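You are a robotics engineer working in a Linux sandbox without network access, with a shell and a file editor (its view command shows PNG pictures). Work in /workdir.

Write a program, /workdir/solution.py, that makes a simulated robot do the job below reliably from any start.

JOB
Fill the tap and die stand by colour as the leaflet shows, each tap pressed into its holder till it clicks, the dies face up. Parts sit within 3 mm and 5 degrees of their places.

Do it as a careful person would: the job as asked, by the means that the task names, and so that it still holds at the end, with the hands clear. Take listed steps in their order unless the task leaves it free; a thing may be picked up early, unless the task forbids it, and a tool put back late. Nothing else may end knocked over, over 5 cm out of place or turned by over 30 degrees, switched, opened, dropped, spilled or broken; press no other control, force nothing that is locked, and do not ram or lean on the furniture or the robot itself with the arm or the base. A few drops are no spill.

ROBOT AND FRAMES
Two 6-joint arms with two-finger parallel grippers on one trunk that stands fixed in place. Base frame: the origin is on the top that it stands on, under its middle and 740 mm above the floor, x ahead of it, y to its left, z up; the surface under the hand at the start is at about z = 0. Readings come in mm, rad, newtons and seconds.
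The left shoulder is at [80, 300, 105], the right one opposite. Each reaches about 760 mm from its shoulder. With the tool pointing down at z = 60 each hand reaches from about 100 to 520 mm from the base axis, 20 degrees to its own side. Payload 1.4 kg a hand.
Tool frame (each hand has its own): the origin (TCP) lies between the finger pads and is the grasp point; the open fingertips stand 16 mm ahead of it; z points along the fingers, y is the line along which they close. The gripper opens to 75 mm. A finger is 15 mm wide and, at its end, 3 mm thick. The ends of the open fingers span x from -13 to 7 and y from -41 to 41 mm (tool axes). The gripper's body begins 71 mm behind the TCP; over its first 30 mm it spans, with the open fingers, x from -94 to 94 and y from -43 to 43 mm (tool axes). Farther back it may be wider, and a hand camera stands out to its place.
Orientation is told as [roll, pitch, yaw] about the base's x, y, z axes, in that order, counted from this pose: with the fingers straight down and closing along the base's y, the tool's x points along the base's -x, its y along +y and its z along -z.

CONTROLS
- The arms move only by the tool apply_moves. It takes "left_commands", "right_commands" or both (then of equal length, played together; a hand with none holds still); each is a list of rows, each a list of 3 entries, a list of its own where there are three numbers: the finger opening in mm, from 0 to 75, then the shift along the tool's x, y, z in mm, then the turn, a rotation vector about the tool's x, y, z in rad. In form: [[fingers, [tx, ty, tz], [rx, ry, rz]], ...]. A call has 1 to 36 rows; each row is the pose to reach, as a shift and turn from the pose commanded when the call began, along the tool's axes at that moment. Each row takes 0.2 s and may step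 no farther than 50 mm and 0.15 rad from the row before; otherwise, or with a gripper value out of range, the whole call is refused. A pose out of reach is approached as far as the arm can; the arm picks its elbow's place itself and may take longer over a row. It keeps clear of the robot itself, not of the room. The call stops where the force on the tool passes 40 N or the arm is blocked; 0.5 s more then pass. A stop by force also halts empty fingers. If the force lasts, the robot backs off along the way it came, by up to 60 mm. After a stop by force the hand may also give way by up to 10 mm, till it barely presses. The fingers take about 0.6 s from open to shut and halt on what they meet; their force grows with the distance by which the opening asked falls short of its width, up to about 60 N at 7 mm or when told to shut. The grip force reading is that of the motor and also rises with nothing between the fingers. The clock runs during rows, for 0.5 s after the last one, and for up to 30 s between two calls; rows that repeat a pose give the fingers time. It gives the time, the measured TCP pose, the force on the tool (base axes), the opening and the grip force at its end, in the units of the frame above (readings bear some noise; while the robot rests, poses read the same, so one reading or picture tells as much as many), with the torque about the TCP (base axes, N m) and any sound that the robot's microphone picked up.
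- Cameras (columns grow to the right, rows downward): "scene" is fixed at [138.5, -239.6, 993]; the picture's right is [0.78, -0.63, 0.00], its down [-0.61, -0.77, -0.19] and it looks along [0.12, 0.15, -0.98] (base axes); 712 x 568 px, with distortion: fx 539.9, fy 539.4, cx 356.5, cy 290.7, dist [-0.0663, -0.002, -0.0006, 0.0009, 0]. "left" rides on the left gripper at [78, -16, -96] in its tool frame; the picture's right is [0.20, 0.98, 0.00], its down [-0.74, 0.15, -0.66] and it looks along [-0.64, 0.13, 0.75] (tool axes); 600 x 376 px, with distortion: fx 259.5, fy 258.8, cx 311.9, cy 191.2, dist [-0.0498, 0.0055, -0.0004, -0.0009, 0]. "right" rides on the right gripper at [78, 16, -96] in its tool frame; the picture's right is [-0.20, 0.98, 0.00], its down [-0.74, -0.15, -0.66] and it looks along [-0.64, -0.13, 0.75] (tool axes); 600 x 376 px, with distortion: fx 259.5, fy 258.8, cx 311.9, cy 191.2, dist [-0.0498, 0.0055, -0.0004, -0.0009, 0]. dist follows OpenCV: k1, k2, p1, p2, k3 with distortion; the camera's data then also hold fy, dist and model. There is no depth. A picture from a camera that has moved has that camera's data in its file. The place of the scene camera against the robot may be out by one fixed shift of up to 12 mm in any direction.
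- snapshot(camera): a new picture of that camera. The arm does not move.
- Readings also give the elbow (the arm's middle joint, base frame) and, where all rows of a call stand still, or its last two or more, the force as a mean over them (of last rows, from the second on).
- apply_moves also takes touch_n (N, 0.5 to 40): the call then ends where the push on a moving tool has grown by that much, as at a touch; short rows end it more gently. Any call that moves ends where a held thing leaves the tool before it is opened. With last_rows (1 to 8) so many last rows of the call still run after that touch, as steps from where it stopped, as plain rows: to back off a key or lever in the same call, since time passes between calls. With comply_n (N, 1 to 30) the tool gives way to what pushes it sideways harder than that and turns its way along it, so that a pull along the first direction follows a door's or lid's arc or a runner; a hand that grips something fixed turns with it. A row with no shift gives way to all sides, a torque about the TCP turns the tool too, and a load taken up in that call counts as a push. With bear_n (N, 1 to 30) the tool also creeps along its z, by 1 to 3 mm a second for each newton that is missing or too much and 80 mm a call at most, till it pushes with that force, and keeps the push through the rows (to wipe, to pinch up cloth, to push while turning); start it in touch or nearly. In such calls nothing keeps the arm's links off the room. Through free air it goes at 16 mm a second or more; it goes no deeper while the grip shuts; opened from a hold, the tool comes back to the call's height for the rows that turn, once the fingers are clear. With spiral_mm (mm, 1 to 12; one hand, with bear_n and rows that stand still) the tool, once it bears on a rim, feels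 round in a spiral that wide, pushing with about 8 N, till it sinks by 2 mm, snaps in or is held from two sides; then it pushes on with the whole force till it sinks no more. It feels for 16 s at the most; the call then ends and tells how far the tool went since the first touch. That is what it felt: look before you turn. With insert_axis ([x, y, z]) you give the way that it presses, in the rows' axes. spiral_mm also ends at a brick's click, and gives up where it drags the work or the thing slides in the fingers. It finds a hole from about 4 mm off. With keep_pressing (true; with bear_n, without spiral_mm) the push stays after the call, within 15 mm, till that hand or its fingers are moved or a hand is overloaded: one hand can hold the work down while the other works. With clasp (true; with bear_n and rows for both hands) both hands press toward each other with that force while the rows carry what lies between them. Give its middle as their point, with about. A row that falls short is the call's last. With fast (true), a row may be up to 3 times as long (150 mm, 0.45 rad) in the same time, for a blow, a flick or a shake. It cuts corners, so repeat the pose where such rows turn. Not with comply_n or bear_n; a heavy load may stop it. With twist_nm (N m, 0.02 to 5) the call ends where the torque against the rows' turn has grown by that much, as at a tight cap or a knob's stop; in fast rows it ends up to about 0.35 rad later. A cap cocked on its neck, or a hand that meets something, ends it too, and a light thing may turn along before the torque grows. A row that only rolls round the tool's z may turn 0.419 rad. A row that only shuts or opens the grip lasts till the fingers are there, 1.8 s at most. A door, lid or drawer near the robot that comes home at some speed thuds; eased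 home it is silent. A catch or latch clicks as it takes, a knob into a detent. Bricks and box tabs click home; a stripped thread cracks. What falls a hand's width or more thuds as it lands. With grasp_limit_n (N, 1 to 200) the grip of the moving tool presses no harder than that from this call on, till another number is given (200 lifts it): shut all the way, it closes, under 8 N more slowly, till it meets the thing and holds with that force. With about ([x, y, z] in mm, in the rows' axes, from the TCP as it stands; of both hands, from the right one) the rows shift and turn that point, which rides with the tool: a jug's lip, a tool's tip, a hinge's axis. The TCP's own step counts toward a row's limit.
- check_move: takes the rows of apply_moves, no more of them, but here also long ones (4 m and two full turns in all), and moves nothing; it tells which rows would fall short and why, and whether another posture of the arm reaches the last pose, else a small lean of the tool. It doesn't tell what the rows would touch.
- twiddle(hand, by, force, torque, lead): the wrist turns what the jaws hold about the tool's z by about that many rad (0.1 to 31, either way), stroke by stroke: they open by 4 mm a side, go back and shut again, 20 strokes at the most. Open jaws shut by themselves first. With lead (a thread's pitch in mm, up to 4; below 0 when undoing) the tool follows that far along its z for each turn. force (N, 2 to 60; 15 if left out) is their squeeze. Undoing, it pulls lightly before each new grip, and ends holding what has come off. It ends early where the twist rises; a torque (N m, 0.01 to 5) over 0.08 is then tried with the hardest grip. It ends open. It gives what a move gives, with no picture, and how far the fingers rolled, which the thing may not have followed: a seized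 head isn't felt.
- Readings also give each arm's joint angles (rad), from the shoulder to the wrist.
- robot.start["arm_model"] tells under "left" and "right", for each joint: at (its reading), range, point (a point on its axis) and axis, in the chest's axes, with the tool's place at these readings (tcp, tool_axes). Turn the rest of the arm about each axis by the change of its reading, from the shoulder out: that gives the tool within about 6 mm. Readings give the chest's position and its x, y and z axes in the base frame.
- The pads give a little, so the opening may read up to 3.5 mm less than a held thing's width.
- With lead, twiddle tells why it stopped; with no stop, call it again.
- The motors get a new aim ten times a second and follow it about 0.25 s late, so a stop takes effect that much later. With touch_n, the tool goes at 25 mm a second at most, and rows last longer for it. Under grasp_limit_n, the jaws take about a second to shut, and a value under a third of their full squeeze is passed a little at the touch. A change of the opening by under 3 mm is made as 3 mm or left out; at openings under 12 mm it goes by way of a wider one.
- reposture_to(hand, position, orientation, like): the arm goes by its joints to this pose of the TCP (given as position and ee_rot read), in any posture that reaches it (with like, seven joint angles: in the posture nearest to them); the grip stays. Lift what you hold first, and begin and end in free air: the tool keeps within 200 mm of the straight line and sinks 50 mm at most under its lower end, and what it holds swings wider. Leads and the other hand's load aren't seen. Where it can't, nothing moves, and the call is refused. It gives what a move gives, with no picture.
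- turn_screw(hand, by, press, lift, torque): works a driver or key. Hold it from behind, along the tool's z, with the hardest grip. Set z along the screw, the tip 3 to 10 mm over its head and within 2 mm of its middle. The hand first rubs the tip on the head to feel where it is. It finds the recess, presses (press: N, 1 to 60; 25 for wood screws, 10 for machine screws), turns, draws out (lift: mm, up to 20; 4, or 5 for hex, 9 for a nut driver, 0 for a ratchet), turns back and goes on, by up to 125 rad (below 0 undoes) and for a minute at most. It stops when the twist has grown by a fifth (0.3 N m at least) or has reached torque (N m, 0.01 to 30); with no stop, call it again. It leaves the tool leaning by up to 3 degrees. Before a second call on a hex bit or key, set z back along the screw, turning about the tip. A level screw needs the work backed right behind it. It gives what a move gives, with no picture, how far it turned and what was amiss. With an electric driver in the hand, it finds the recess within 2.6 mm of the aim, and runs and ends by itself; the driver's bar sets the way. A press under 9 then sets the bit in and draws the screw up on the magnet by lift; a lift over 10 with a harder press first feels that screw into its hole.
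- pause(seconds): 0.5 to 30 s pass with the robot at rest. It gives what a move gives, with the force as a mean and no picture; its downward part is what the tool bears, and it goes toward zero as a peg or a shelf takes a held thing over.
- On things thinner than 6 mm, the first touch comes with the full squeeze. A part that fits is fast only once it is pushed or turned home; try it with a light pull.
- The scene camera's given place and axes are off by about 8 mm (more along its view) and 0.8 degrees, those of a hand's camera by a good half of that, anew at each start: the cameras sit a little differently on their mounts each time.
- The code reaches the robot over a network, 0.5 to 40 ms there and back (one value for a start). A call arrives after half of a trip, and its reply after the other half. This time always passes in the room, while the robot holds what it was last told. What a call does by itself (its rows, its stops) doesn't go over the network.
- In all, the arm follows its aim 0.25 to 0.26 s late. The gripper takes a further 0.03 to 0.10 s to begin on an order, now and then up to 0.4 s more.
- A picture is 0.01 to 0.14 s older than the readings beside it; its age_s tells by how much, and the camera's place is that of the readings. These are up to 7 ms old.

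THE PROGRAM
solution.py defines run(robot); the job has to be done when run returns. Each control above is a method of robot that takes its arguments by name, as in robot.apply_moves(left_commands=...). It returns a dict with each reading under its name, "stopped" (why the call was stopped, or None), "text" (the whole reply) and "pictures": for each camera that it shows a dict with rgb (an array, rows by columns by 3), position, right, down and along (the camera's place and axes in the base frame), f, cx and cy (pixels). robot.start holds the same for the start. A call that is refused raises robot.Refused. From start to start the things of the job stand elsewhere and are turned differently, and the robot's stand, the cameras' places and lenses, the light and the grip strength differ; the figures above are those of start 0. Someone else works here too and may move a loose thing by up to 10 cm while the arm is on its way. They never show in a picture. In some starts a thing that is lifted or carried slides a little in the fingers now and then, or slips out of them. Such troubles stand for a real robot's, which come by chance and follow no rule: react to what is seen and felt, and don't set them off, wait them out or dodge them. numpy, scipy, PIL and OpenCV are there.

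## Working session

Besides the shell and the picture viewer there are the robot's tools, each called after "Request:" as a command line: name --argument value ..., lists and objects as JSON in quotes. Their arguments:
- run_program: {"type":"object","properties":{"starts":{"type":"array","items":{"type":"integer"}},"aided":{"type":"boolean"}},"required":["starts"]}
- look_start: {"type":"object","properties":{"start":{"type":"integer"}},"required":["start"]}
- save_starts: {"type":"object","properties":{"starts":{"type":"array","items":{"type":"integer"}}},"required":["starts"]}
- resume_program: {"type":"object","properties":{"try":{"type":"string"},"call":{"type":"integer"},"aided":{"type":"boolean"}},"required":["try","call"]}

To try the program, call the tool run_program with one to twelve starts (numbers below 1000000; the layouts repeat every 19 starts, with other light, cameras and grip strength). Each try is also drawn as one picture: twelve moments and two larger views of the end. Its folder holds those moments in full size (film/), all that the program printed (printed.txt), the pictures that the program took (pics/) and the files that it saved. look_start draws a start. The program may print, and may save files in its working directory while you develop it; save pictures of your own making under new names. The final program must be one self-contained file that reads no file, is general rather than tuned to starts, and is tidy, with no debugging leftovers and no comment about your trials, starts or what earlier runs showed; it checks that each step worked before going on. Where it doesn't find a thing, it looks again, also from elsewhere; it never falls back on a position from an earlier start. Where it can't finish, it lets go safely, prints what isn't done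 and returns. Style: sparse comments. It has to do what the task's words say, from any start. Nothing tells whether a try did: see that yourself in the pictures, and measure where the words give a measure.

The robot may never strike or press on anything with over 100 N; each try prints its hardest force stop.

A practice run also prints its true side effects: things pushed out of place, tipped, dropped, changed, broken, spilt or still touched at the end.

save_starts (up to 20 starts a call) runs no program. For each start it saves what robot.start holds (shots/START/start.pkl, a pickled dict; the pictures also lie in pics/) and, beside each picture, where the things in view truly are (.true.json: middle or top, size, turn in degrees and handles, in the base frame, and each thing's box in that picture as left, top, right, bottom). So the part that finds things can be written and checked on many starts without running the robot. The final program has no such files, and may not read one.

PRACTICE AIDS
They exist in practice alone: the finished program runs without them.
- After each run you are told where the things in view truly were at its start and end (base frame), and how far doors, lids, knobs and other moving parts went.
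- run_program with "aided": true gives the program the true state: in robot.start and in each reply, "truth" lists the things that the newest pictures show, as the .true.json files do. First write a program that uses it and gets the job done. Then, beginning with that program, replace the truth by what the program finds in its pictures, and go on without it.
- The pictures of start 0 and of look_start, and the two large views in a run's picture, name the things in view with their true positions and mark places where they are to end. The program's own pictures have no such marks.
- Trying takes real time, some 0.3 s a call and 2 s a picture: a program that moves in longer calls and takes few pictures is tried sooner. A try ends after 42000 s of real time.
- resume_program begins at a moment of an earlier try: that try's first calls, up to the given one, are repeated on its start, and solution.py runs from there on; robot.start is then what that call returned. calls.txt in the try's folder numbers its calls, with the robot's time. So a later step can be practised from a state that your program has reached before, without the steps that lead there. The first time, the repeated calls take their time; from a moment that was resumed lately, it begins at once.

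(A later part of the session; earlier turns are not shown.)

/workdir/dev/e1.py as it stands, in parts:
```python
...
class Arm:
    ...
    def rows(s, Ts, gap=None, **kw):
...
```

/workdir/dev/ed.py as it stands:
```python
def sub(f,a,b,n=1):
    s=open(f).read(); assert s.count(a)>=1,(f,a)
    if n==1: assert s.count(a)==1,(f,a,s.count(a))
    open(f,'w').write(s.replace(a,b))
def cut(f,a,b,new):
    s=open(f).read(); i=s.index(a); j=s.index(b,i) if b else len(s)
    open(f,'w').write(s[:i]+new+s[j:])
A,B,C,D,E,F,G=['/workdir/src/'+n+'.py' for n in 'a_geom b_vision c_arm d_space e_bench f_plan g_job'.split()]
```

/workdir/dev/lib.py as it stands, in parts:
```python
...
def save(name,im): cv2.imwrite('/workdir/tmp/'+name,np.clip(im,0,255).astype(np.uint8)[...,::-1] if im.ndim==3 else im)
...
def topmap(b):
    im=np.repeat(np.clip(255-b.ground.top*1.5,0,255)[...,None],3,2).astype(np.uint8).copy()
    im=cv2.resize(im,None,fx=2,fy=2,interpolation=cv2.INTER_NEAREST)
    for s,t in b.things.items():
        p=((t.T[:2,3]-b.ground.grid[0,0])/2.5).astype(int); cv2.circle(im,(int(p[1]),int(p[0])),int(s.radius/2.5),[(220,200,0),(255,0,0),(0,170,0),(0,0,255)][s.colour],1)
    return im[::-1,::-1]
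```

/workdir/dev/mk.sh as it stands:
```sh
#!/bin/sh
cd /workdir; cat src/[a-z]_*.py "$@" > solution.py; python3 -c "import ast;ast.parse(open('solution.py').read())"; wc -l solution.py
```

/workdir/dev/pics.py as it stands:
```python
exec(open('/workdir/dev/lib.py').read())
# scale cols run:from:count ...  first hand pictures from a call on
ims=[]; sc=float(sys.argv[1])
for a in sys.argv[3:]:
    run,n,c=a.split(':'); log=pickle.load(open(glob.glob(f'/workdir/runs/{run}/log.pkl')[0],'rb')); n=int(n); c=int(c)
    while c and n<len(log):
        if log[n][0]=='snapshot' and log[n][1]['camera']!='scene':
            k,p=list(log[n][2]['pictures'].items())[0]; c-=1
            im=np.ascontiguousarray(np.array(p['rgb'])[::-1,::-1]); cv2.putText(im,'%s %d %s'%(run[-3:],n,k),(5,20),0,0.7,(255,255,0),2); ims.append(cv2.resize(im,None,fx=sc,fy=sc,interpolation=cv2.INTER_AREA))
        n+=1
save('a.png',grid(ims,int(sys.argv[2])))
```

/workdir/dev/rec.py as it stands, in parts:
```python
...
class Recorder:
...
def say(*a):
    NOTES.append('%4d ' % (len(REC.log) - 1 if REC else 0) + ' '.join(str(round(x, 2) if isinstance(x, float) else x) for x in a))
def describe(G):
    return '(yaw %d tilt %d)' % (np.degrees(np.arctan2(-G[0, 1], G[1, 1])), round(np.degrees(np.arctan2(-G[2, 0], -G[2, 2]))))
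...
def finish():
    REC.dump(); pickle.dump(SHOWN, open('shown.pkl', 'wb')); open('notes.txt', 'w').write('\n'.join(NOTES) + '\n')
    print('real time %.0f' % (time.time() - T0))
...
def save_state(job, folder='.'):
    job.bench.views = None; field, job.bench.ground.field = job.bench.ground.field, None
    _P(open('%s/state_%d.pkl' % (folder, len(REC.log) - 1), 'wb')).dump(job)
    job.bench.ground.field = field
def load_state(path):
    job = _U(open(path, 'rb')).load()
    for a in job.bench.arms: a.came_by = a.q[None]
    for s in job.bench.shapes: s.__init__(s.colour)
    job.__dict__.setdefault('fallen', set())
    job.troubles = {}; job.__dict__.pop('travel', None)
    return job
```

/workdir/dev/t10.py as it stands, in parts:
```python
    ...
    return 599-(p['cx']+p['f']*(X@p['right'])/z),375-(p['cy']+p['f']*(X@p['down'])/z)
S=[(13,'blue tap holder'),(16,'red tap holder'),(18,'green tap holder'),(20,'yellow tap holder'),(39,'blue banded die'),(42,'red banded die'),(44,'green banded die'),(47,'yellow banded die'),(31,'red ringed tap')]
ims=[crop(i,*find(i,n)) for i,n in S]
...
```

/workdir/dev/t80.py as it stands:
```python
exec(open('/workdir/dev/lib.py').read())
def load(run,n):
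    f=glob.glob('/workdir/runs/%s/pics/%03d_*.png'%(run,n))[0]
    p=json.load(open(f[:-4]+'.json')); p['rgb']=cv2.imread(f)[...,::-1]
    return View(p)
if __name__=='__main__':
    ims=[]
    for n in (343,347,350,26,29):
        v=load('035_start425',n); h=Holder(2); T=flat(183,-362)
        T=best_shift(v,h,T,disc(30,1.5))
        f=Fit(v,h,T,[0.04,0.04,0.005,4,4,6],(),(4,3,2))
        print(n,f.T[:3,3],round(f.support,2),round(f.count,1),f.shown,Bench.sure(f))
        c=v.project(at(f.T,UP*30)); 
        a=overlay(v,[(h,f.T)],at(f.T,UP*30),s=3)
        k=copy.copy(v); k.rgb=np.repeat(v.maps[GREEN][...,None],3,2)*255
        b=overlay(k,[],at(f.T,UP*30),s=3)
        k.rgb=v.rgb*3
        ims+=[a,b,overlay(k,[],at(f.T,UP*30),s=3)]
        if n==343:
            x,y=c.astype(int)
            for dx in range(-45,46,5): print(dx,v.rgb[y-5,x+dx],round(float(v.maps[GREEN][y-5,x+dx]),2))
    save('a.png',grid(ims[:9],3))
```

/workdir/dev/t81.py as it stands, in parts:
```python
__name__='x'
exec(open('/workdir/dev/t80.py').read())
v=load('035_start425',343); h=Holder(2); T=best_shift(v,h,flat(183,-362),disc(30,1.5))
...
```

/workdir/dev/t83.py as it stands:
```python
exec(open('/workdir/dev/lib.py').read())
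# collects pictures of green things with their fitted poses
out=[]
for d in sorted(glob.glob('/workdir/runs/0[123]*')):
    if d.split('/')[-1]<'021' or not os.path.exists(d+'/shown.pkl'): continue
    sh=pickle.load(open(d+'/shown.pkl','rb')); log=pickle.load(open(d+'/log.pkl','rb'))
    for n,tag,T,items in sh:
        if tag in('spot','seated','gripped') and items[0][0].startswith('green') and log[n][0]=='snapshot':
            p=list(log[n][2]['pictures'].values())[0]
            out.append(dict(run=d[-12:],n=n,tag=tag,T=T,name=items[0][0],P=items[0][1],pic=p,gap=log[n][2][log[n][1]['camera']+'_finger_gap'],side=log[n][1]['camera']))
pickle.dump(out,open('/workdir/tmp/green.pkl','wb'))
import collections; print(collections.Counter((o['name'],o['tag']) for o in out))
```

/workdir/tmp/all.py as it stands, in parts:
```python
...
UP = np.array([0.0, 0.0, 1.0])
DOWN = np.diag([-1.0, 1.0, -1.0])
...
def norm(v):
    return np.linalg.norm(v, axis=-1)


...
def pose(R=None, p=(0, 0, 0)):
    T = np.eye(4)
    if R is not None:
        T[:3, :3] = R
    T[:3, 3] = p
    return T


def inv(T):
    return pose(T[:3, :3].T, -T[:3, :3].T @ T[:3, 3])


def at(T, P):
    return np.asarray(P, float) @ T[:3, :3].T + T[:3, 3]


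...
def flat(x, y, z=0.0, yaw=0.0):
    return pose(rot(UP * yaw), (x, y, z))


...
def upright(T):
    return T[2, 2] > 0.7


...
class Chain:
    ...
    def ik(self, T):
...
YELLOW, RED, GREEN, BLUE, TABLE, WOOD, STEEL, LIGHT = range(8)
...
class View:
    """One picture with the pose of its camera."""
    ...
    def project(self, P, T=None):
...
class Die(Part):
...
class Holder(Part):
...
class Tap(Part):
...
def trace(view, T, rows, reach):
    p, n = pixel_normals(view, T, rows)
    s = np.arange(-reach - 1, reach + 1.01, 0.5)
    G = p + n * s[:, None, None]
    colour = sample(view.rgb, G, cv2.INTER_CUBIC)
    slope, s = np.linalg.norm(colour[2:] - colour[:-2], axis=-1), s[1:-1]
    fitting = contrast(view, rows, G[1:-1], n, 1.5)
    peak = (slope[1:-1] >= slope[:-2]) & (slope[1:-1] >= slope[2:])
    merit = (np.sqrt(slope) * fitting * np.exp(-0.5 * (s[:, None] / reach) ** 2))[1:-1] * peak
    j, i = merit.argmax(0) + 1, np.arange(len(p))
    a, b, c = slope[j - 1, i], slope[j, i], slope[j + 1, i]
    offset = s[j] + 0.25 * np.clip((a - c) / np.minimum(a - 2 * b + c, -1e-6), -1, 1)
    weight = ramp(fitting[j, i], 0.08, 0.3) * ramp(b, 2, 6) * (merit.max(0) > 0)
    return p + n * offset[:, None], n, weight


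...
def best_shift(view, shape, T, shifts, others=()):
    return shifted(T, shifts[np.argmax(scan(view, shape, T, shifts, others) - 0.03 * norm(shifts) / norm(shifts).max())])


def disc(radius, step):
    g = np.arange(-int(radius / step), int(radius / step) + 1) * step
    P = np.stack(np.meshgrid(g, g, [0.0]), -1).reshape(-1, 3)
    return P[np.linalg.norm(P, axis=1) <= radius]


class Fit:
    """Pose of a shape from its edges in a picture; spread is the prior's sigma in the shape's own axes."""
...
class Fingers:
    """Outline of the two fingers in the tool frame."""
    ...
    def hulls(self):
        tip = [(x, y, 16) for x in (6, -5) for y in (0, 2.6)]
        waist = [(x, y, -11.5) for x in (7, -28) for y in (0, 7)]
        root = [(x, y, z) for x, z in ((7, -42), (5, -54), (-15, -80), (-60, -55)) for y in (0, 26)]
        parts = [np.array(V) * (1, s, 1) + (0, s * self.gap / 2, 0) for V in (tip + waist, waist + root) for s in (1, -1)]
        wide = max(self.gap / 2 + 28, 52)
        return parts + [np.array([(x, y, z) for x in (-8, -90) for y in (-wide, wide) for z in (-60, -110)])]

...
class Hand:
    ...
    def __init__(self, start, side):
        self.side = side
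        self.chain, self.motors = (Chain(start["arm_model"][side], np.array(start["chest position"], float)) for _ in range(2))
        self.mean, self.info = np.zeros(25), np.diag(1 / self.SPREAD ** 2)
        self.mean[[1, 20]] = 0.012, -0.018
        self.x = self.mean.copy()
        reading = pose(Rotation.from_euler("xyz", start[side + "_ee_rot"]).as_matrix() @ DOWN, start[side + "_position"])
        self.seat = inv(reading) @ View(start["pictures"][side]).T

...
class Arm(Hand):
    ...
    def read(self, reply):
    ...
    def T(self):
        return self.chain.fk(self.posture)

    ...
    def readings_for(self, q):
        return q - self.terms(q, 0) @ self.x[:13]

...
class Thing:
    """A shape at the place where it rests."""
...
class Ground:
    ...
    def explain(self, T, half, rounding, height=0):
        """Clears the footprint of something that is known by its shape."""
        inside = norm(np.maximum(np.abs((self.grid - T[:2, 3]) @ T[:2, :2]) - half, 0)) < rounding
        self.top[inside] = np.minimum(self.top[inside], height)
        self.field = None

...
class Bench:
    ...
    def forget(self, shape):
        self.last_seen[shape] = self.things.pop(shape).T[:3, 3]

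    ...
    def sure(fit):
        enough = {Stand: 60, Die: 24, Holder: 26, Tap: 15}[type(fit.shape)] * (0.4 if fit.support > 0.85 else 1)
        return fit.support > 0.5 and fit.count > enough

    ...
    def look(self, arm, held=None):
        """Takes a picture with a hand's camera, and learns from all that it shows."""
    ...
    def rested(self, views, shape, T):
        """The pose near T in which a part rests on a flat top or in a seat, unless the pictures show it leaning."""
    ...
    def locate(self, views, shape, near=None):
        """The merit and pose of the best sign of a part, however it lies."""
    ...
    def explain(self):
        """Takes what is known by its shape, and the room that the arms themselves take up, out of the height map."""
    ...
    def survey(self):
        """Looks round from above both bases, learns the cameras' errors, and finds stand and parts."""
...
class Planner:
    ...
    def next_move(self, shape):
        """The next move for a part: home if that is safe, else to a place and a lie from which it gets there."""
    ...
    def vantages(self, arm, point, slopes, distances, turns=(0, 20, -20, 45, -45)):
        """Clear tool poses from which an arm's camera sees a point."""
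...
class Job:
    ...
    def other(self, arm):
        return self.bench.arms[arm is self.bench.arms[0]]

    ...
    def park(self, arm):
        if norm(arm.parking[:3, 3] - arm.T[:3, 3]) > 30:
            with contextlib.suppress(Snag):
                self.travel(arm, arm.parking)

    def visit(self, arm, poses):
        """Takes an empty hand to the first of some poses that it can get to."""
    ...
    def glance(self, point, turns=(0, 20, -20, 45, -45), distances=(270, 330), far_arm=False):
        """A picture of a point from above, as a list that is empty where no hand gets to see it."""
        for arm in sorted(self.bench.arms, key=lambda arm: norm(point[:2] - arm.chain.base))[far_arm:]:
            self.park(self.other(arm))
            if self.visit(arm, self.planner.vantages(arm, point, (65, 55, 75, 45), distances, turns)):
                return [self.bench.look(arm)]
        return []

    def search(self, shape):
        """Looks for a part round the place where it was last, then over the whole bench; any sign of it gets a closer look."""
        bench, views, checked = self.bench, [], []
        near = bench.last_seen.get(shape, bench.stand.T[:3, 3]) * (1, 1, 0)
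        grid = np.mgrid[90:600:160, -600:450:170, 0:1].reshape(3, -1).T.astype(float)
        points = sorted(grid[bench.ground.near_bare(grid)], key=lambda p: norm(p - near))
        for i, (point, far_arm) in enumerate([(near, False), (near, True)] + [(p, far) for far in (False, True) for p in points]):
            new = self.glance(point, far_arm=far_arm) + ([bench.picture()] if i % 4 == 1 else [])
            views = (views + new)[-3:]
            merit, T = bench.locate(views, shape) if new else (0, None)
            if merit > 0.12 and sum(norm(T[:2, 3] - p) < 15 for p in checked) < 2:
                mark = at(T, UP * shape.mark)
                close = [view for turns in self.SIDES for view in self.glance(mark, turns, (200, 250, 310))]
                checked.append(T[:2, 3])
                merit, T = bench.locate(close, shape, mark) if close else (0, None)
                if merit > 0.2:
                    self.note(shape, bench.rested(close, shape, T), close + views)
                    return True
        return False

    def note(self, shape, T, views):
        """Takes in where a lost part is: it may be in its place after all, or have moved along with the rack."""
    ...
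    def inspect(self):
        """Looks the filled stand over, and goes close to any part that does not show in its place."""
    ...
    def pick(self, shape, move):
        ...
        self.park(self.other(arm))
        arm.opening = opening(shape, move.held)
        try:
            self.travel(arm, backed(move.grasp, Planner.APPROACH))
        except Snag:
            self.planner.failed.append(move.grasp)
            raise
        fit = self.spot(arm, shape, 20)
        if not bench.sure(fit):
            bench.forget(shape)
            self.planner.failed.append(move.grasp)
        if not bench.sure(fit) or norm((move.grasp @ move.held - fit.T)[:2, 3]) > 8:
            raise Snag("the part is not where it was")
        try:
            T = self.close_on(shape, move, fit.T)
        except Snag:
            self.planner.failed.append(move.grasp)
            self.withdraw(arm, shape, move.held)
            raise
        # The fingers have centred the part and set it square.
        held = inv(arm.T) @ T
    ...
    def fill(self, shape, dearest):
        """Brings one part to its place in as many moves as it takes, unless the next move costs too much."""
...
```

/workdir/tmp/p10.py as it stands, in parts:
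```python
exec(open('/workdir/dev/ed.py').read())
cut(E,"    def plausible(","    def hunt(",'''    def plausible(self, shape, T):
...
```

```bash
cd /workdir && export OMP_NUM_THREADS=1 OPENBLAS_NUM_THREADS=1 && sed -i "s/gap=log\[n\]\[2\]\[log\[n\]\[1\]\['camera'\]+'_finger_gap'\]/reply={k:v for k,v in [log[j][2] for j in range(n,-1,-1) if 'left_finger_gap' in log[j][2]][0].items() if k!='pictures'}/" dev/t83.py && python3 dev/t83.py && cat > dev/t84.py <<'E'
exec(open('/workdir/dev/lib.py').read())
import inspect,collections
cases=pickle.load(open('/workdir/tmp/green.pkl','rb'))
base=inspect.getsource(trace)
old="slope, s = np.linalg.norm(colour[2:] - colour[:-2], axis=-1), s[1:-1]"
assert old in base
def variant(expr):
    exec(base.replace(old,"change = colour[2:] - colour[:-2]; s = s[1:-1]; slope = "+expr),globals()); return trace
V={'old':variant("norm(change)"),
   'chroma':variant("np.where(rows[:, 9] == GREEN, 0.7 * np.abs(change @ (1, -2, 1)), norm(change))"),
   'both':variant("np.where(rows[:, 9] == GREEN, np.hypot(change @ (1, -2, 1), norm(change)), norm(change))"),
   'both.5':variant("np.where(rows[:, 9] == GREEN, np.hypot(change @ (1, -2, 1), 0.5 * norm(change)), norm(change))")}
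SH={'green holder':Holder(2),'green die':Die(2),'green tap':Tap(2)}
R=collections.defaultdict(lambda:collections.defaultdict(list))
for c in cases:
    v=View(c['pic']); v.T=c['T']; s=SH[c['name']]; P=c['P']
    rp=c['reply']; side=c['side']
    tool=pose(Rotation.from_euler("xyz", rp[side + "_ee_rot"]).as_matrix() @ DOWN, rp[side + "_position"]); mount=inv(tool)@View(c['pic']).T
    for hull in Fingers(rp[side+'_finger_gap']).hulls():
        cv2.fillConvexPoly(v.open, cv2.convexHull(np.clip(v.project(hull, mount), -2000, 2000).round().astype(np.int32)), 0)
    v.open=cv2.erode(v.open,np.ones((15,15),np.uint8))
    others=[(Plinth,flat(*P[:2,3]))] if upright(P) and (c['tag']=='seated' or isinstance(s,Tap)) else []
    res={}
    for k,f in V.items():
        trace=f; fit=Fit(v,s,P,[0.02,0.02,0.005,4,4,2],others,(4,3,2)); res[k]=fit
    if res['old'].support<0.25: continue
    for k,fit in res.items():
        R[c['name'],c['tag'],upright(P)][k].append((fit.support,*(v.T[:3,:3].T@(at(fit.T,UP*s.mark)-at(res['old'].T,UP*s.mark)))))
for key,r in sorted(R.items()):
    print(key,len(r['old']))
    for k,a in r.items():
        a=np.array(a); print('   %-7s'%k,np.percentile(a[:,0],[0,5,10,25,50]).round(2),'shift',a[:,1:].mean(0).round(2),a[:,1:].std(0).round(2))
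__name__='x'; exec(open('/workdir/dev/t80.py').read().split('\n',1)[1])
v=load('035_start425',343); h=Holder(2)
for k,f in V.items():
    trace=f; T=best_shift(v,h,flat(174,-375,7),disc(10,1)); fit=Fit(v,h,T,[0.04,0.04,0.005,4,4,4],(),(4,3,2)); print(k,fit.T[:3,3],round(fit.support,2))
E
python3 dev/t84.py
```

```text
Counter({('green die', 'spot'): 203, ('green holder', 'spot'): 121, ('green tap', 'spot'): 114, ('green die', 'seated'): 64, ('green die', 'gripped'): 63, ('green holder', 'seated'): 61, ('green tap', 'seated'): 52, ('green holder', 'gripped'): 36, ('green tap', 'gripped'): 36})
('green die', 'gripped', np.True_) 63
   old     [0.38 0.64 0.76 0.86 0.97] shift [0. 0. 0.] [0. 0. 0.]
   chroma  [0.38 0.54 0.69 0.82 0.95] shift [ 0.01 -0.02  0.06] [0.05 0.04 0.34]
   both    [0.38 0.64 0.76 0.86 0.96] shift [ 0.   -0.    0.01] [0.03 0.02 0.16]
   both.5  [0.38 0.64 0.76 0.86 0.98] shift [ 0.   -0.01  0.05] [0.04 0.02 0.21]
('green die', 'seated', np.True_) 64
   old     [0.8  0.93 0.93 0.97 1.  ] shift [0. 0. 0.] [0. 0. 0.]
   chroma  [0.8  0.93 0.93 0.97 1.  ] shift [-0.   -0.    0.01] [0.02 0.02 0.05]
   both    [0.8  0.93 0.93 0.97 1.  ] shift [-0.01 -0.    0.02] [0.02 0.02 0.05]
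   both.5  [0.8  0.93 0.93 0.97 1.  ] shift [-0.   -0.    0.01] [0.02 0.02 0.06]
('green die', 'spot', np.True_) 197
   old     [0.48 0.72 0.8  0.88 0.95] shift [0. 0. 0.] [0. 0. 0.]
   chroma  [0.41 0.7  0.78 0.86 0.94] shift [-0. -0.  0.] [0.03 0.04 0.22]
   both    [0.48 0.71 0.79 0.88 0.94] shift [-0. -0.  0.] [0.02 0.01 0.09]
   both.5  [0.48 0.71 0.79 0.89 0.95] shift [-0. -0.  0.] [0.02 0.02 0.12]
('green holder', 'gripped', np.False_) 5
   old     [0.5  0.55 0.6  0.74 0.81] shift [0. 0. 0.] [0. 0. 0.]
   chroma  [0.61 0.62 0.63 0.66 0.74] shift [-0.26 -0.24  0.36] [0.66 0.51 0.5 ]
   both    [0.5  0.55 0.6  0.74 0.79] shift [0.01 0.01 0.03] [0.02 0.04 0.06]
   both.5  [0.43 0.48 0.54 0.7  0.74] shift [ 0.04  0.03 -0.05] [0.03 0.1  0.19]
('green holder', 'gripped', np.True_) 31
   old     [0.72 0.74 0.75 0.81 0.86] shift [0. 0. 0.] [0. 0. 0.]
   chroma  [0.68 0.73 0.76 0.81 0.85] shift [-0.   -0.01  0.61] [0.07 0.05 0.43]
   both    [0.72 0.77 0.79 0.85 0.88] shift [-0.    0.01  0.28] [0.04 0.05 0.3 ]
   both.5  [0.73 0.75 0.78 0.85 0.87] shift [0.   0.02 0.42] [0.06 0.06 0.32]
('green holder', 'seated', np.True_) 61
   old     [0.67 0.69 0.71 0.73 0.76] shift [0. 0. 0.] [0. 0. 0.]
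   chroma  [0.69 0.71 0.75 0.78 0.81] shift [0.09 0.08 0.11] [0.22 0.13 0.71]
   both    [0.7  0.72 0.74 0.77 0.8 ] shift [0.07 0.06 0.  ] [0.18 0.1  0.56]
   both.5  [0.71 0.74 0.75 0.78 0.81] shift [0.09 0.08 0.06] [0.21 0.13 0.68]
('green holder', 'spot', np.False_) 27
   old     [0.35 0.36 0.37 0.47 0.59] shift [0. 0. 0.] [0. 0. 0.]
   chroma  [0.36 0.37 0.37 0.46 0.6 ] shift [-0.   -0.08  0.28] [0.07 0.17 0.48]
   both    [0.35 0.37 0.38 0.48 0.6 ] shift [ 0.   -0.02  0.04] [0.03 0.06 0.13]
   both.5  [0.37 0.37 0.37 0.49 0.6 ] shift [-0.   -0.03  0.12] [0.05 0.1  0.24]
('green holder', 'spot', np.True_) 94
   old     [0.59 0.71 0.75 0.81 0.86] shift [0. 0. 0.] [0. 0. 0.]
   chroma  [0.45 0.66 0.73 0.77 0.85] shift [0.   0.02 0.57] [0.07 0.09 0.34]
   both    [0.6  0.73 0.79 0.84 0.89] shift [-0.    0.02  0.3 ] [0.04 0.05 0.22]
   both.5  [0.6  0.75 0.79 0.84 0.89] shift [-0.    0.02  0.45] [0.06 0.07 0.28]
('green tap', 'gripped', np.False_) 5
   old     [0.78 0.8  0.81 0.86 0.95] shift [0. 0. 0.] [0. 0. 0.]
   chroma  [0.86 0.87 0.87 0.9  0.95] shift [ 0.05 -0.19  0.36] [0.06 0.05 0.51]
   both    [0.84 0.85 0.85 0.87 0.94] shift [ 0.02 -0.07  0.22] [0.03 0.04 0.23]
   both.5  [0.82 0.84 0.85 0.9  0.95] shift [ 0.03 -0.1   0.19] [0.05 0.05 0.35]
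('green tap', 'gripped', np.True_) 30
   old     [0.61 0.65 0.71 0.76 0.79] shift [0. 0. 0.] [0. 0. 0.]
   chroma  [0.59 0.66 0.7  0.74 0.77] shift [ 0.09  0.18 -0.05] [0.06 0.13 0.37]
   both    [0.61 0.65 0.71 0.76 0.79] shift [ 0.04  0.08 -0.07] [0.03 0.07 0.21]
   both.5  [0.6  0.65 0.71 0.75 0.79] shift [ 0.05  0.16 -0.14] [0.04 0.09 0.26]
('green tap', 'seated', np.True_) 52
   old     [0.54 0.57 0.61 0.68 0.77] shift [0. 0. 0.] [0. 0. 0.]
   chroma  [0.52 0.56 0.61 0.67 0.75] shift [ 0.06  0.21 -0.16] [0.11 0.12 0.3 ]
   both    [0.52 0.55 0.6  0.69 0.77] shift [ 0.05  0.17 -0.2 ] [0.07 0.1  0.19]
   both.5  [0.52 0.57 0.62 0.68 0.78] shift [ 0.08  0.21 -0.25] [0.09 0.12 0.22]
('green tap', 'spot', np.False_) 20
   old     [0.47 0.58 0.69 0.76 0.78] shift [0. 0. 0.] [0. 0. 0.]
   chroma  [0.47 0.58 0.7  0.76 0.78] shift [ 0.01 -0.2   0.51] [0.11 0.3  0.93]
   both    [0.47 0.58 0.67 0.77 0.78] shift [ 0.01 -0.07  0.17] [0.06 0.14 0.46]
   both.5  [0.47 0.58 0.71 0.77 0.79] shift [ 0.01 -0.16  0.41] [0.1  0.31 0.9 ]
('green tap', 'spot', np.True_) 94
   old     [0.57 0.59 0.62 0.67 0.73] shift [0. 0. 0.] [0. 0. 0.]
   chroma  [0.56 0.59 0.61 0.66 0.72] shift [0.08 0.17 0.02] [0.05 0.12 0.31]
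   both    [0.57 0.6  0.62 0.67 0.73] shift [ 0.03  0.09 -0.09] [0.03 0.07 0.17]
   both.5  [0.56 0.58 0.61 0.66 0.72] shift [ 0.05  0.16 -0.11] [0.04 0.1  0.27]
old [ 172.88 -375.91    9.01] 0.5
chroma [ 174.81 -373.82    7.68] 0.6
both [ 175.01 -374.12    7.3 ] 0.63
both.5 [ 174.87 -373.82    7.68] 0.61
```

```bash
cd /workdir && export OMP_NUM_THREADS=1 OPENBLAS_NUM_THREADS=1 && python3 - <<'E'
exec(open('/workdir/dev/ed.py').read())
sub(B,"""    slope, s = np.linalg.norm(colour[2:] - colour[:-2], axis=-1), s[1:-1]
""","""    change, s = colour[2:] - colour[:-2], s[1:-1]
    # Green paint differs from the green bench more in depth of colour than in brightness.
    slope = np.hypot(norm(change), change @ (1, -2, 1) * (rows[:, 9] == GREEN))
""")
E
python3 - <<'E'
import glob,re
for d in sorted(glob.glob('/workdir/runs/*/state_*.pkl')):
    n=int(re.search(r'start(\d+)',d)[1])
    if n%19==7: print(d)
E
cat > dev/t85.py <<'E'
exec(open('/workdir/dev/lib.py').read())
job=load_state(sys.argv[1]); b=job.bench; pl=job.planner; b.explain()
arm=b.arms[0]; o=b.arms[1]
o.q=o.readings_for(o.chain.ik(o.parking))
for p in [(183,-362),(160,-300),(150,-230),(126,-344),(130,-400),(200,-300),(100,-190),(60,-180),(220,-380),(240,-300)]:
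    p=np.array([*p,25.]); ok=[]
    for d,s,t in itertools.product((200,250,310),(45,55,65,75,90,105),(0,20,-20,45,-45,70,-70,95,-95)):
        if any(True for _ in pl.vantages(arm,p,(s,),(d,),(t,))): ok.append((d,s,t))
    print(p,round(norm(p[:2]-arm.chain.base)),len(ok),'old',sum(s<80 and abs(t)<60 for d,s,t in ok),' '.join('%d/%d/%d'%o for o in ok if o[0]==250)[:330])
E
python3 dev/t85.py $(ls runs/026_start311/state_*.pkl | head -1)
```

```text
/workdir/runs/022_start292/state_112.pkl
/workdir/runs/022_start292/state_185.pkl
/workdir/runs/022_start292/state_42.pkl
/workdir/runs/022_start292/state_512.pkl
/workdir/runs/022_start292/state_540.pkl
/workdir/runs/022_start292/state_569.pkl
/workdir/runs/022_start292/state_596.pkl
/workdir/runs/022_start292/state_634.pkl
/workdir/runs/022_start292/state_65.pkl
/workdir/runs/022_start292/state_672.pkl
/workdir/runs/022_start292/state_711.pkl
/workdir/runs/022_start292/state_90.pkl
/workdir/runs/026_start311/state_151.pkl
/workdir/runs/026_start311/state_256.pkl
/workdir/runs/026_start311/state_282.pkl
/workdir/runs/026_start311/state_309.pkl
/workdir/runs/026_start311/state_336.pkl
/workdir/runs/026_start311/state_367.pkl
/workdir/runs/026_start311/state_399.pkl
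/workdir/runs/026_start311/state_42.pkl
/workdir/runs/026_start311/state_464.pkl
/workdir/runs/026_start311/state_495.pkl
/workdir/runs/026_start311/state_66.pkl
/workdir/runs/026_start311/state_93.pkl
/workdir/runs/026_start311/state_95.pkl
/workdir/runs/030_start406/state_136.pkl
/workdir/runs/030_start406/state_138.pkl
/workdir/runs/030_start406/state_209.pkl
/workdir/runs/030_start406/state_247.pkl
/workdir/runs/030_start406/state_286.pkl
/workdir/runs/030_start406/state_313.pkl
/workdir/runs/030_start406/state_343.pkl
/workdir/runs/030_start406/state_42.pkl
/workdir/runs/030_start406/state_434.pkl
/workdir/runs/030_start406/state_562.pkl
/workdir/runs/030_start406/state_587.pkl
/workdir/runs/030_start406/state_620.pkl
/workdir/runs/030_start406/state_64.pkl
/workdir/runs/030_start406/state_646.pkl
/workdir/runs/030_start406/state_679.pkl
/workdir/runs/030_start406/state_772.pkl
/workdir/runs/030_start406/state_88.pkl
/workdir/runs/030_start406/state_981.pkl
/workdir/runs/032_start311/state_111.pkl
/workdir/runs/032_start311/state_113.pkl
/workdir/runs/032_start311/state_152.pkl
/workdir/runs/032_start311/state_225.pkl
/workdir/runs/032_start311/state_286.pkl
/workdir/runs/032_start311/state_288.pkl
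/workdir/runs/032_start311/state_318.pkl
/workdir/runs/032_start311/state_337.pkl
/workdir/runs/032_start311/state_363.pkl
/workdir/runs/032_start311/state_42.pkl
/workdir/runs/032_start311/state_457.pkl
/workdir/runs/032_start311/state_546.pkl
/workdir/runs/032_start311/state_585.pkl
/workdir/runs/032_start311/state_628.pkl
/workdir/runs/032_start311/state_665.pkl
/workdir/runs/032_start311/state_73.pkl
[ 183. -362.   25.] 138 3 old 0 
[ 160. -300.   25.] 100 2 old 1 
[ 150. -230.   25.] 114 5 old 4 
[ 126. -344.   25.] 79 0 old 0 
[ 130. -400.   25.] 122 1 old 0 
[ 200. -300.   25.] 140 18 old 10 
[ 100. -190.   25.] 117 4 old 3 
[  60. -180.   25.] 120 3 old 1 
[ 220. -380.   25.] 179 4 old 0 
[ 240. -300.   25.] 180 33 old 21 250/45/20 250/45/-20 250/55/0 250/55/20 250/55/-20 250/55/-45
```

```bash
cd /workdir && export OMP_NUM_THREADS=1 OPENBLAS_NUM_THREADS=1 && cat > dev/t85.py <<'E'
exec(open('/workdir/dev/lib.py').read())
job=load_state(sys.argv[1]); b=job.bench; pl=job.planner; b.explain()
arm=b.arms[0]; o=b.arms[1]
o.q=o.readings_for(o.chain.ik(o.parking))
print(arm.chain.base)
for p in [(183,-362),(160,-300),(150,-230),(126,-344),(130,-400),(200,-300),(100,-190),(60,-180),(220,-380),(240,-300)]:
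    p=np.array([*p,25.]); ok=[]
    for d,s,t in itertools.product((160,200,250,310),(45,55,65,75,90,105),(0,20,-20,45,-45,70,-70,95,-95)):
        if any(True for _ in pl.vantages(arm,p,(s,),(d,),(t,))): ok.append((d,s,t))
    print(p,round(norm(p[:2]-arm.chain.base)),len(ok),' '.join('%d/%d/%d'%o for o in ok)[:200])
save('a.png',topmap(b))
E
python3 dev/t85.py runs/026_start311/state_151.pkl
```

```text
[  59.9 -300.1]
[ 183. -362.   25.] 138 4 160/75/70 200/90/70 200/90/95 200/105/95
[ 160. -300.   25.] 100 4 160/65/45 160/75/45 200/75/45 200/90/70
[ 150. -230.   25.] 114 10 160/65/-45 160/75/-20 160/75/45 160/75/-45 160/75/70 200/75/20 200/75/-20 200/75/45 200/75/-45 200/90/70
[ 126. -344.   25.] 79 0 
[ 130. -400.   25.] 122 1 200/105/95
[ 200. -300.   25.] 140 32 160/45/45 160/55/45 160/55/70 160/65/20 160/65/-20 160/65/45 160/65/70 160/65/95 160/75/0 160/75/20 160/75/-20 160/75/45 160/75/70 160/75/95 200/55/-20 200/55/45 200/55/-45 200/65/20 200/65/-20 200/65
[ 100. -190.   25.] 117 7 160/75/20 160/75/-20 160/75/-45 200/75/20 200/75/-20 200/75/-45 200/105/95
[  60. -180.   25.] 120 5 160/75/-20 160/75/-45 200/75/-20 200/90/95 200/105/95
[ 220. -380.   25.] 179 4 200/45/-70 200/90/70 200/90/95 200/105/95
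[ 240. -300.   25.] 180 57 160/45/45 160/45/-45 160/45/-70 160/45/-95 160/55/20 160/55/-20 160/55/45 160/55/-45 160/55/70 160/55/-70 160/55/95 160/55/-95 160/65/0 160/65/20 160/65/-20 160/65/45 160/65/70 160/65/95 160/65/-95 16
```

View /workdir/tmp/a.png

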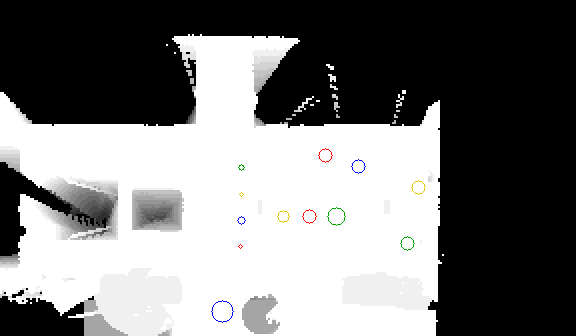

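```bash
cd /workdir && export OMP_NUM_THREADS=1 OPENBLAS_NUM_THREADS=1 && python3 - <<'E'
exec(open('/workdir/dev/ed.py').read())
sub(G,"""        for arm in sorted(self.bench.arms, key=lambda arm: norm(point[:2] - arm.chain.base))[far_arm:]:
            self.park(self.other(arm))
            if self.visit(arm, self.planner.vantages(arm, point, (65, 55, 75, 45), distances, turns)):
                return [self.bench.look(arm)]
""","""        arms = sorted(self.bench.arms, key=lambda arm: norm(point[:2] - arm.chain.base))[far_arm:]
        usual, cramped = ((65, 55, 75, 45), distances, turns), ((75, 90, 105), (200, 160), np.multiply(turns, 2))
        for options, arm in [(usual, arm) for arm in arms] + [(cramped, arms[0])]:
            self.park(self.other(arm))
            if self.visit(arm, self.planner.vantages(arm, point, *options)):
                return [self.bench.look(arm)]
""")
sub(G,"""        if not bench.sure(fit):
            bench.forget(shape)
            self.planner.failed.append(move.grasp)
        if not bench.sure(fit) or norm((move.grasp @ move.held - fit.T)[:2, 3]) > 8:
""","""        off = norm((move.grasp @ move.held - fit.T)[:2, 3])
        # A faint fit will do where it bears out the known place.
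        seen = bench.sure(fit) or off < 4 and fit.support > 0.3 and fit.count > 12
        if not seen:
            bench.forget(shape)
            self.planner.failed.append(move.grasp)
        if not seen or off > 8:
""")
E
cat > dev/e18.py <<'E'


def run(robot):
    global REC
    REC = Recorder(robot)
    try:
        job = Job(REC); b = job.bench; b.survey(); save_state(job)
        s = b.shapes[6]; say('known', b.things[s].T[:3, 3]); b.forget(s)
        for d in (12, np.inf):
            if s not in job.done: job.fill(s, d)
        print('done' if s in job.done else 'NOT DONE', job.troubles.get(s))
    except Exception: say(traceback.format_exc()); print(traceback.format_exc()[-400:])
    finish()
E
sh dev/mk.sh dev/rec.py dev/e18.py
```

```text
2359 solution.py
```

Request:
run_program --starts '[425,419]'

```text
start 425: the program ran to its end; ended at 492 s after 178 calls; force stops 0; side effects: none; picture: runs/036_start425/film.png
truly, at the start (base frame, mm): yellow tap holder middle [323.0, -386.0, 23.0], turned -74.0 degrees; yellow banded die middle [341.0, 188.0, 6.0], turned -76.0 degrees; red tap holder middle [399.0, -154.0, 23.0], turned 154.0 degrees; red banded die middle [267.0, 127.0, 7.0], turned 98.0 degrees; green tap holder middle [183.0, -362.0, 23.0], turned 143.0 degrees; green banded die middle [447.0, 117.0, 9.0], turned -125.0 degrees; blue tap holder middle [372.0, -238.0, 23.0], turned -161.0 degrees; blue banded die middle [8.0, 100.0, 11.0], turned 53.0 degrees; yellow ringed tap middle [302.0, 56.0, 49.0], turned -90.0 degrees; red ringed tap middle [172.0, 56.0, 54.0], turned -90.0 degrees; green ringed tap middle [367.0, 56.0, 61.0], turned -90.0 degrees; blue ringed tap middle [237.0, 56.0, 64.0], turned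 -90.0 degrees; knurled nut middle [257.0, 388.0, 86.0], turned -90.0 degrees; scrap tray middle [257.0, 261.0, 15.0], turned -90.0 degrees; die head leaflet middle [566.0, 378.0, 133.0], turned -90.0 degrees; tap set leaflet middle [566.0, -183.0, 133.0], turned -89.0 degrees
truly, at the end (base frame, mm): yellow tap holder middle [323.0, -386.0, 23.0], turned -74.0 degrees; yellow banded die middle [341.0, 188.0, 6.0], turned -76.0 degrees; red tap holder middle [399.0, -154.0, 23.0], turned 154.0 degrees; red banded die middle [267.0, 127.0, 7.0], turned 98.0 degrees; green banded die middle [447.0, 117.0, 9.0], turned -125.0 degrees; blue tap holder middle [372.0, -238.0, 23.0], turned -161.0 degrees; blue banded die middle [8.0, 100.0, 11.0], turned 53.0 degrees; yellow ringed tap middle [302.0, 56.0, 49.0], turned -90.0 degrees; red ringed tap middle [172.0, 56.0, 54.0], turned -90.0 degrees; green ringed tap middle [367.0, 56.0, 61.0], turned -90.0 degrees; blue ringed tap middle [237.0, 56.0, 64.0], turned -90.0 degrees; knurled nut middle [257.0, 388.0, 86.0], turned -90.0 degrees; pipe guide middle [257.0, 433.0, 77.0], turned -90.0 degrees; die head cover middle [257.0, 433.0, 71.0], turned -90.0 degrees; chaser middle [233.0, 409.0, 45.0], turned -135.0 degrees; chaser middle [281.0, 409.0, 45.0], turned -45.0 degrees
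NOT DONE None
real time 535

start 419: the program ran to its end; ended at 128 s after 74 calls; force stops 0; side effects: none; picture: runs/036_start419/film.png
truly, at the start (base frame, mm): yellow tap holder middle [257.0, -346.0, 23.0], turned -69.0 degrees; yellow banded die middle [472.0, 208.0, 6.0], turned 40.0 degrees; red tap holder middle [416.0, -304.0, 23.0], turned 95.0 degrees; red banded die middle [298.0, 153.0, 7.0], turned -95.0 degrees; green tap holder middle [148.0, -312.0, 23.0], turned 107.0 degrees; green banded die middle [403.0, 138.0, 9.0], turned -86.0 degrees; blue tap holder middle [331.0, -356.0, 23.0], turned 104.0 degrees; blue banded die middle [31.0, 103.0, 11.0], turned 172.0 degrees; yellow ringed tap middle [310.0, 60.0, 49.0], turned -94.0 degrees; red ringed tap middle [180.0, 69.0, 54.0], turned -94.0 degrees; green ringed tap middle [374.0, 56.0, 61.0], turned -94.0 degrees; blue ringed tap middle [245.0, 64.0, 64.0], turned -94.0 degrees; knurled nut middle [307.0, 388.0, 86.0], turned -90.0 degrees; scrap tray middle [307.0, 261.0, 15.0], turned -90.0 degrees; chaser middle [331.0, 409.0, 45.0], turned -45.0 degrees; pipe guide middle [307.0, 433.0, 77.0], turned -90.0 degrees
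truly, at the end (base frame, mm): yellow tap holder middle [257.0, -346.0, 23.0], turned -69.0 degrees; yellow banded die middle [472.0, 208.0, 6.0], turned 40.0 degrees; red tap holder middle [416.0, -304.0, 23.0], turned 95.0 degrees; red banded die middle [298.0, 153.0, 7.0], turned -95.0 degrees; green tap holder middle [357.0, -182.0, 29.0], turned -121.0 degrees; green banded die middle [403.0, 138.0, 9.0], turned -86.0 degrees; blue tap holder middle [331.0, -356.0, 23.0], turned 104.0 degrees; blue banded die middle [31.0, 103.0, 11.0], turned 172.0 degrees; yellow ringed tap middle [310.0, 60.0, 49.0], turned -94.0 degrees; red ringed tap middle [180.0, 69.0, 54.0], turned -94.0 degrees; green ringed tap middle [374.0, 56.0, 61.0], turned -94.0 degrees; blue ringed tap middle [245.0, 64.0, 64.0], turned -94.0 degrees; knurled nut middle [307.0, 388.0, 86.0], turned -90.0 degrees; pipe guide middle [307.0, 433.0, 77.0], turned -90.0 degrees; chaser middle [283.0, 409.0, 45.0], turned -135.0 degrees; die head cover middle [307.0, 433.0, 71.0], turned -90.0 degrees
done None
real time 148
```

```bash
cd /workdir && head -24 runs/036_start425/notes.txt | cut -c1-200; python3 dev/pics.py 0.7 3 036_start425:43:6
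```

```text
  42 known [ 171.1 -360.4    0. ]
  46   locate [(0.19, array([ 125., -391.,   23.]), 0), (0.14, array([ 124., -391.,   22.]), 180), (0.12, array([ 123., -391.,   22.]), 180)]
  48   locate [(0.19, array([ 125., -391.,   23.]), 0), (0.14, array([ 124., -391.,   22.]), 180), (0.12, array([ 123., -391.,   22.]), 180)]
  50   locate [(0.19, array([ 125., -391.,   23.]), 0), (0.14, array([ 124., -391.,   22.]), 180), (0.12, array([ 123., -391.,   22.]), 180)]
  54   locate [(0.11, array([ 118., -393.,   23.]), 0), (0.05, array([ 117., -400.,   25.]), 132), (0.04, array([ 121., -398.,   23.]), 107)]
  57   locate [(0.35, array([ 121., -391.,   23.]), 0), (0.03, array([ 120., -385.,   34.]), 123), (0.02, array([ 120., -385.,   34.]), 122)]
  59   locate [(0.24, array([ 122., -390.,   23.]), 0), (-0.12, array([ 309., -349.,   19.]), 73), (-0.13, array([ 323., -366.,   24.]), 49)]
  61   locate [(0.24, array([ 122., -390.,   23.]), 0), (-0.1, array([ 323., -236.,   19.]), 73), (-0.1, array([ 318., -222.,   39.]), 72)]
  64   locate [(-0.16, array([ 365., -173.,   23.]), 108), (-0.17, array([ 335., -232.,   19.]), 73), (-0.17, array([ 336., -233.,   19.]), 90)]
  66   locate [(-0.12, array([ 441., -345.,   19.]), 73), (-0.12, array([ 434., -339.,   27.]), 72), (-0.12, array([ 441., -347.,   19.]), 90)]
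  69   locate [(0.0, array([ 121., -393.,   23.]), 0), (0.0, array([ 119., -404.,   33.]), 124), (0.0, array([ 118., -426.,   25.]), 132)]
  71   locate [(0.02, array([ 123., -363.,   33.]), 108), (0.02, array([ 121., -386.,   30.]), 107), (0.0, array([ 121., -393.,   23.]), 0)]
  74   locate [(0.0, array([ 121., -385.,   23.]), 0), (-0.04, array([ 310., -349.,   19.]), 73), (-0.04, array([ 311., -349.,   19.]), 73)]
  76   locate [(-0.09, array([642.,  -5.,  19.]), 73), (-0.09, array([620., 171.,  19.]), 73), (-0.09, array([628.,   2.,  23.]), 54)]
  79   locate [(-0.04, array([ 310., -349.,   19.]), 73), (-0.04, array([ 311., -349.,   19.]), 73), (-0.04, array([ 274., -373.,   19.]), 73)]
  82   locate [(-0.05, array([620.,   1.,  23.]), 54), (-0.05, array([616.,   3.,  29.]), 36), (-0.06, array([624.,  -3.,  19.]), 73)]
  84   locate [(-0.04, array([ 310., -349.,   19.]), 73), (-0.04, array([ 311., -350.,   19.]), 73), (-0.04, array([ 310., -351.,   19.]), 73)]
  86   locate [(-0.04, array([ 310., -349.,   19.]), 73), (-0.04, array([ 311., -350.,   19.]), 73), (-0.04, array([ 310., -351.,   19.]), 73)]
  89   locate [(0.18, array([ 117., -394.,   23.]), 0), (0.15, array([ 118., -383.,   23.]), 0), (0.15, array([ 117., -391.,   23.]), 0)]
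  91   locate [(0.29, array([ 117., -394.,   23.]), 0), (0.01, array([ 120., -398.,   23.]), 109), (-0.1, array([ 321., -363.,   19.]), 73)]
  94   locate [(0.29, array([ 121., -392.,   23.]), 0), (0.25, array([ 120., -395.,   23.]), 0), (0.08, array([ 119., -408.,   25.]), 132)]
  96   locate [(0.17, array([ 123., -391.,   23.]), 0), (-0.1, array([ 285., -366.,   19.]), 90), (-0.1, array([ 283., -367.,   19.]), 73)]
  98   locate [(-0.13, array([ 339., -174.,   48.]), 110), (-0.15, array([ 318., -357.,   19.]), 90), (-0.16, array([ 323., -363.,   23.]), 91)]
 101   locate [(-0.04, array([ 317., -367.,   20.]), 96), (-0.07, array([628., 142.,  19.]), 73), (-0.09, array([ 339., -174.,   48.]), 110)]
```

View /workdir/tmp/a.png

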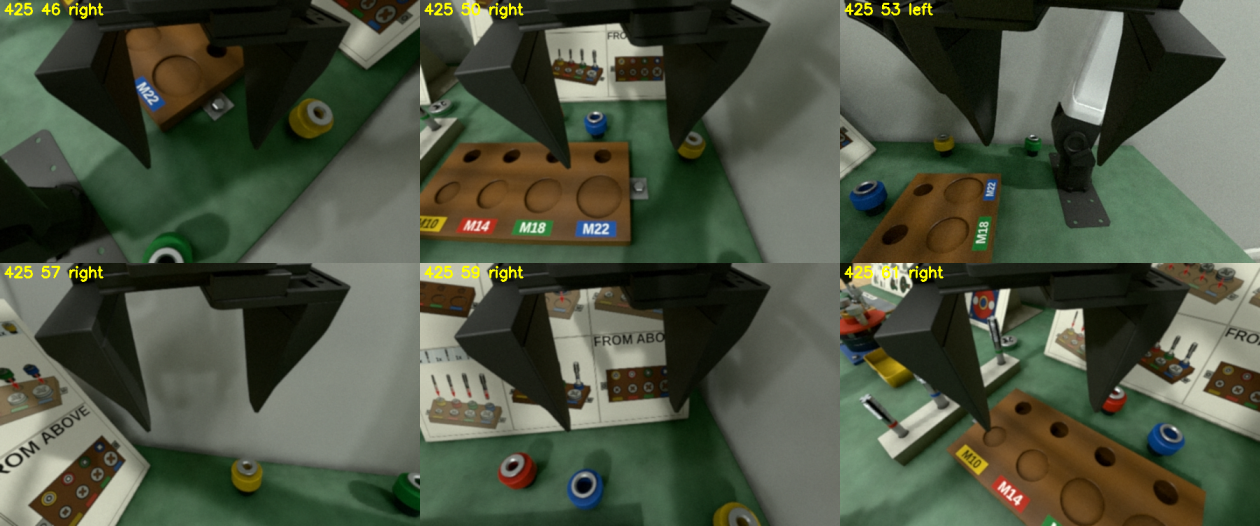

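```bash
cd /workdir && export OMP_NUM_THREADS=1 OPENBLAS_NUM_THREADS=1 && python3 - <<'E'
exec(open('/workdir/dev/ed.py').read())
sub(G,"""                checked.append(T[:2, 3])
                merit, T = bench.locate(close, shape, mark) if close else (0, None)
                if merit > 0.2:
                    self.note(shape, bench.rested(close, shape, T), close + views)
""","""                if close:
                    checked.append(T[:2, 3])
                    merit, T = bench.locate(close, shape, mark)
                # Right beside an arm's base there may be no closer look to be had.
                if merit > 0.2 and (close or any(norm(mark[:2] - arm.chain.base) < 170 for arm in bench.arms)):
                    self.note(shape, bench.rested(close or views, shape, T), close + views)
""")
E
cat > dev/t86.py <<'E'
exec(open('/workdir/dev/lib.py').read())
job=load_state('runs/036_start425/state_42.pkl'); b=job.bench; pl=job.planner; s=b.shapes[6]
for p in [(121,-391),(171,-360),(140,-330),(130,-250),(100,-200),(90,-400),(60,-410)]:
    b.things[s]=Thing(s,flat(*p)); b.explain(); t=time.time(); m=pl.next_move(s)
    print(p,round(m.cost,1),m.arm and (m.arm.side,describe(m.grasp),m.target[:3,3]),'%.0fs'%(time.time()-t))
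E
python3 dev/t86.py; sh dev/mk.sh dev/rec.py dev/e18.py
```

```text
(121, -391) 16.4 ('right', '(yaw 23 tilt -30)', array([ 105., -120.,    0.])) 4s
(171, -360) 3.0 ('right', '(yaw 31 tilt 0)', array([ 296.72, -181.88,    6.  ])) 1s
(140, -330) 41.8 ('right', '(yaw 39 tilt -30)', array([ 105., -120.,    0.])) 4s
(130, -250) 8.3 ('right', '(yaw 3 tilt -10)', array([ 296.72, -181.88,    6.  ])) 1s
(100, -200) 4.5 ('right', '(yaw 32 tilt -10)', array([ 296.72, -181.88,    6.  ])) 1s
(90, -400) inf None 4s
(60, -410) inf None 4s
2361 solution.py
```

Request:
run_program --starts '[425]'

```text
start 425: the program ran to its end; ended at 538 s after 187 calls; force stops 0; side effects: none; picture: runs/037_start425/film.png
truly, at the start (base frame, mm): yellow tap holder middle [323.0, -386.0, 23.0], turned -74.0 degrees; yellow banded die middle [341.0, 188.0, 6.0], turned -76.0 degrees; red tap holder middle [399.0, -154.0, 23.0], turned 154.0 degrees; red banded die middle [267.0, 127.0, 7.0], turned 98.0 degrees; green tap holder middle [183.0, -362.0, 23.0], turned 143.0 degrees; green banded die middle [447.0, 117.0, 9.0], turned -125.0 degrees; blue tap holder middle [372.0, -238.0, 23.0], turned -161.0 degrees; blue banded die middle [8.0, 100.0, 11.0], turned 53.0 degrees; yellow ringed tap middle [302.0, 56.0, 49.0], turned -90.0 degrees; red ringed tap middle [172.0, 56.0, 54.0], turned -90.0 degrees; green ringed tap middle [367.0, 56.0, 61.0], turned -90.0 degrees; blue ringed tap middle [237.0, 56.0, 64.0], turned -90.0 degrees; knurled nut middle [257.0, 388.0, 86.0], turned -90.0 degrees; scrap tray middle [257.0, 261.0, 15.0], turned -90.0 degrees; die head leaflet middle [566.0, 378.0, 133.0], turned -90.0 degrees; tap set leaflet middle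 [566.0, -183.0, 133.0], turned -89.0 degrees
truly, at the end (base frame, mm): yellow tap holder middle [323.0, -386.0, 23.0], turned -74.0 degrees; yellow banded die middle [341.0, 188.0, 6.0], turned -76.0 degrees; red tap holder middle [399.0, -154.0, 23.0], turned 154.0 degrees; red banded die middle [267.0, 127.0, 7.0], turned 98.0 degrees; green tap holder middle [183.0, -362.0, 23.0], turned 143.0 degrees; green banded die middle [447.0, 117.0, 9.0], turned -125.0 degrees; blue tap holder middle [372.0, -238.0, 23.0], turned -161.0 degrees; blue banded die middle [8.0, 100.0, 11.0], turned 53.0 degrees; yellow ringed tap middle [302.0, 56.0, 49.0], turned -90.0 degrees; red ringed tap middle [172.0, 56.0, 54.0], turned -90.0 degrees; green ringed tap middle [367.0, 56.0, 61.0], turned -90.0 degrees; blue ringed tap middle [237.0, 56.0, 64.0], turned -90.0 degrees; knurled nut middle [257.0, 388.0, 86.0], turned -90.0 degrees; pipe guide middle [257.0, 433.0, 77.0], turned -90.0 degrees; die head cover middle [257.0, 433.0, 71.0], turned -90.0 degrees; chaser middle [233.0, 409.0, 45.0], turned -135.0 degrees
NOT DONE None
real time 566
```

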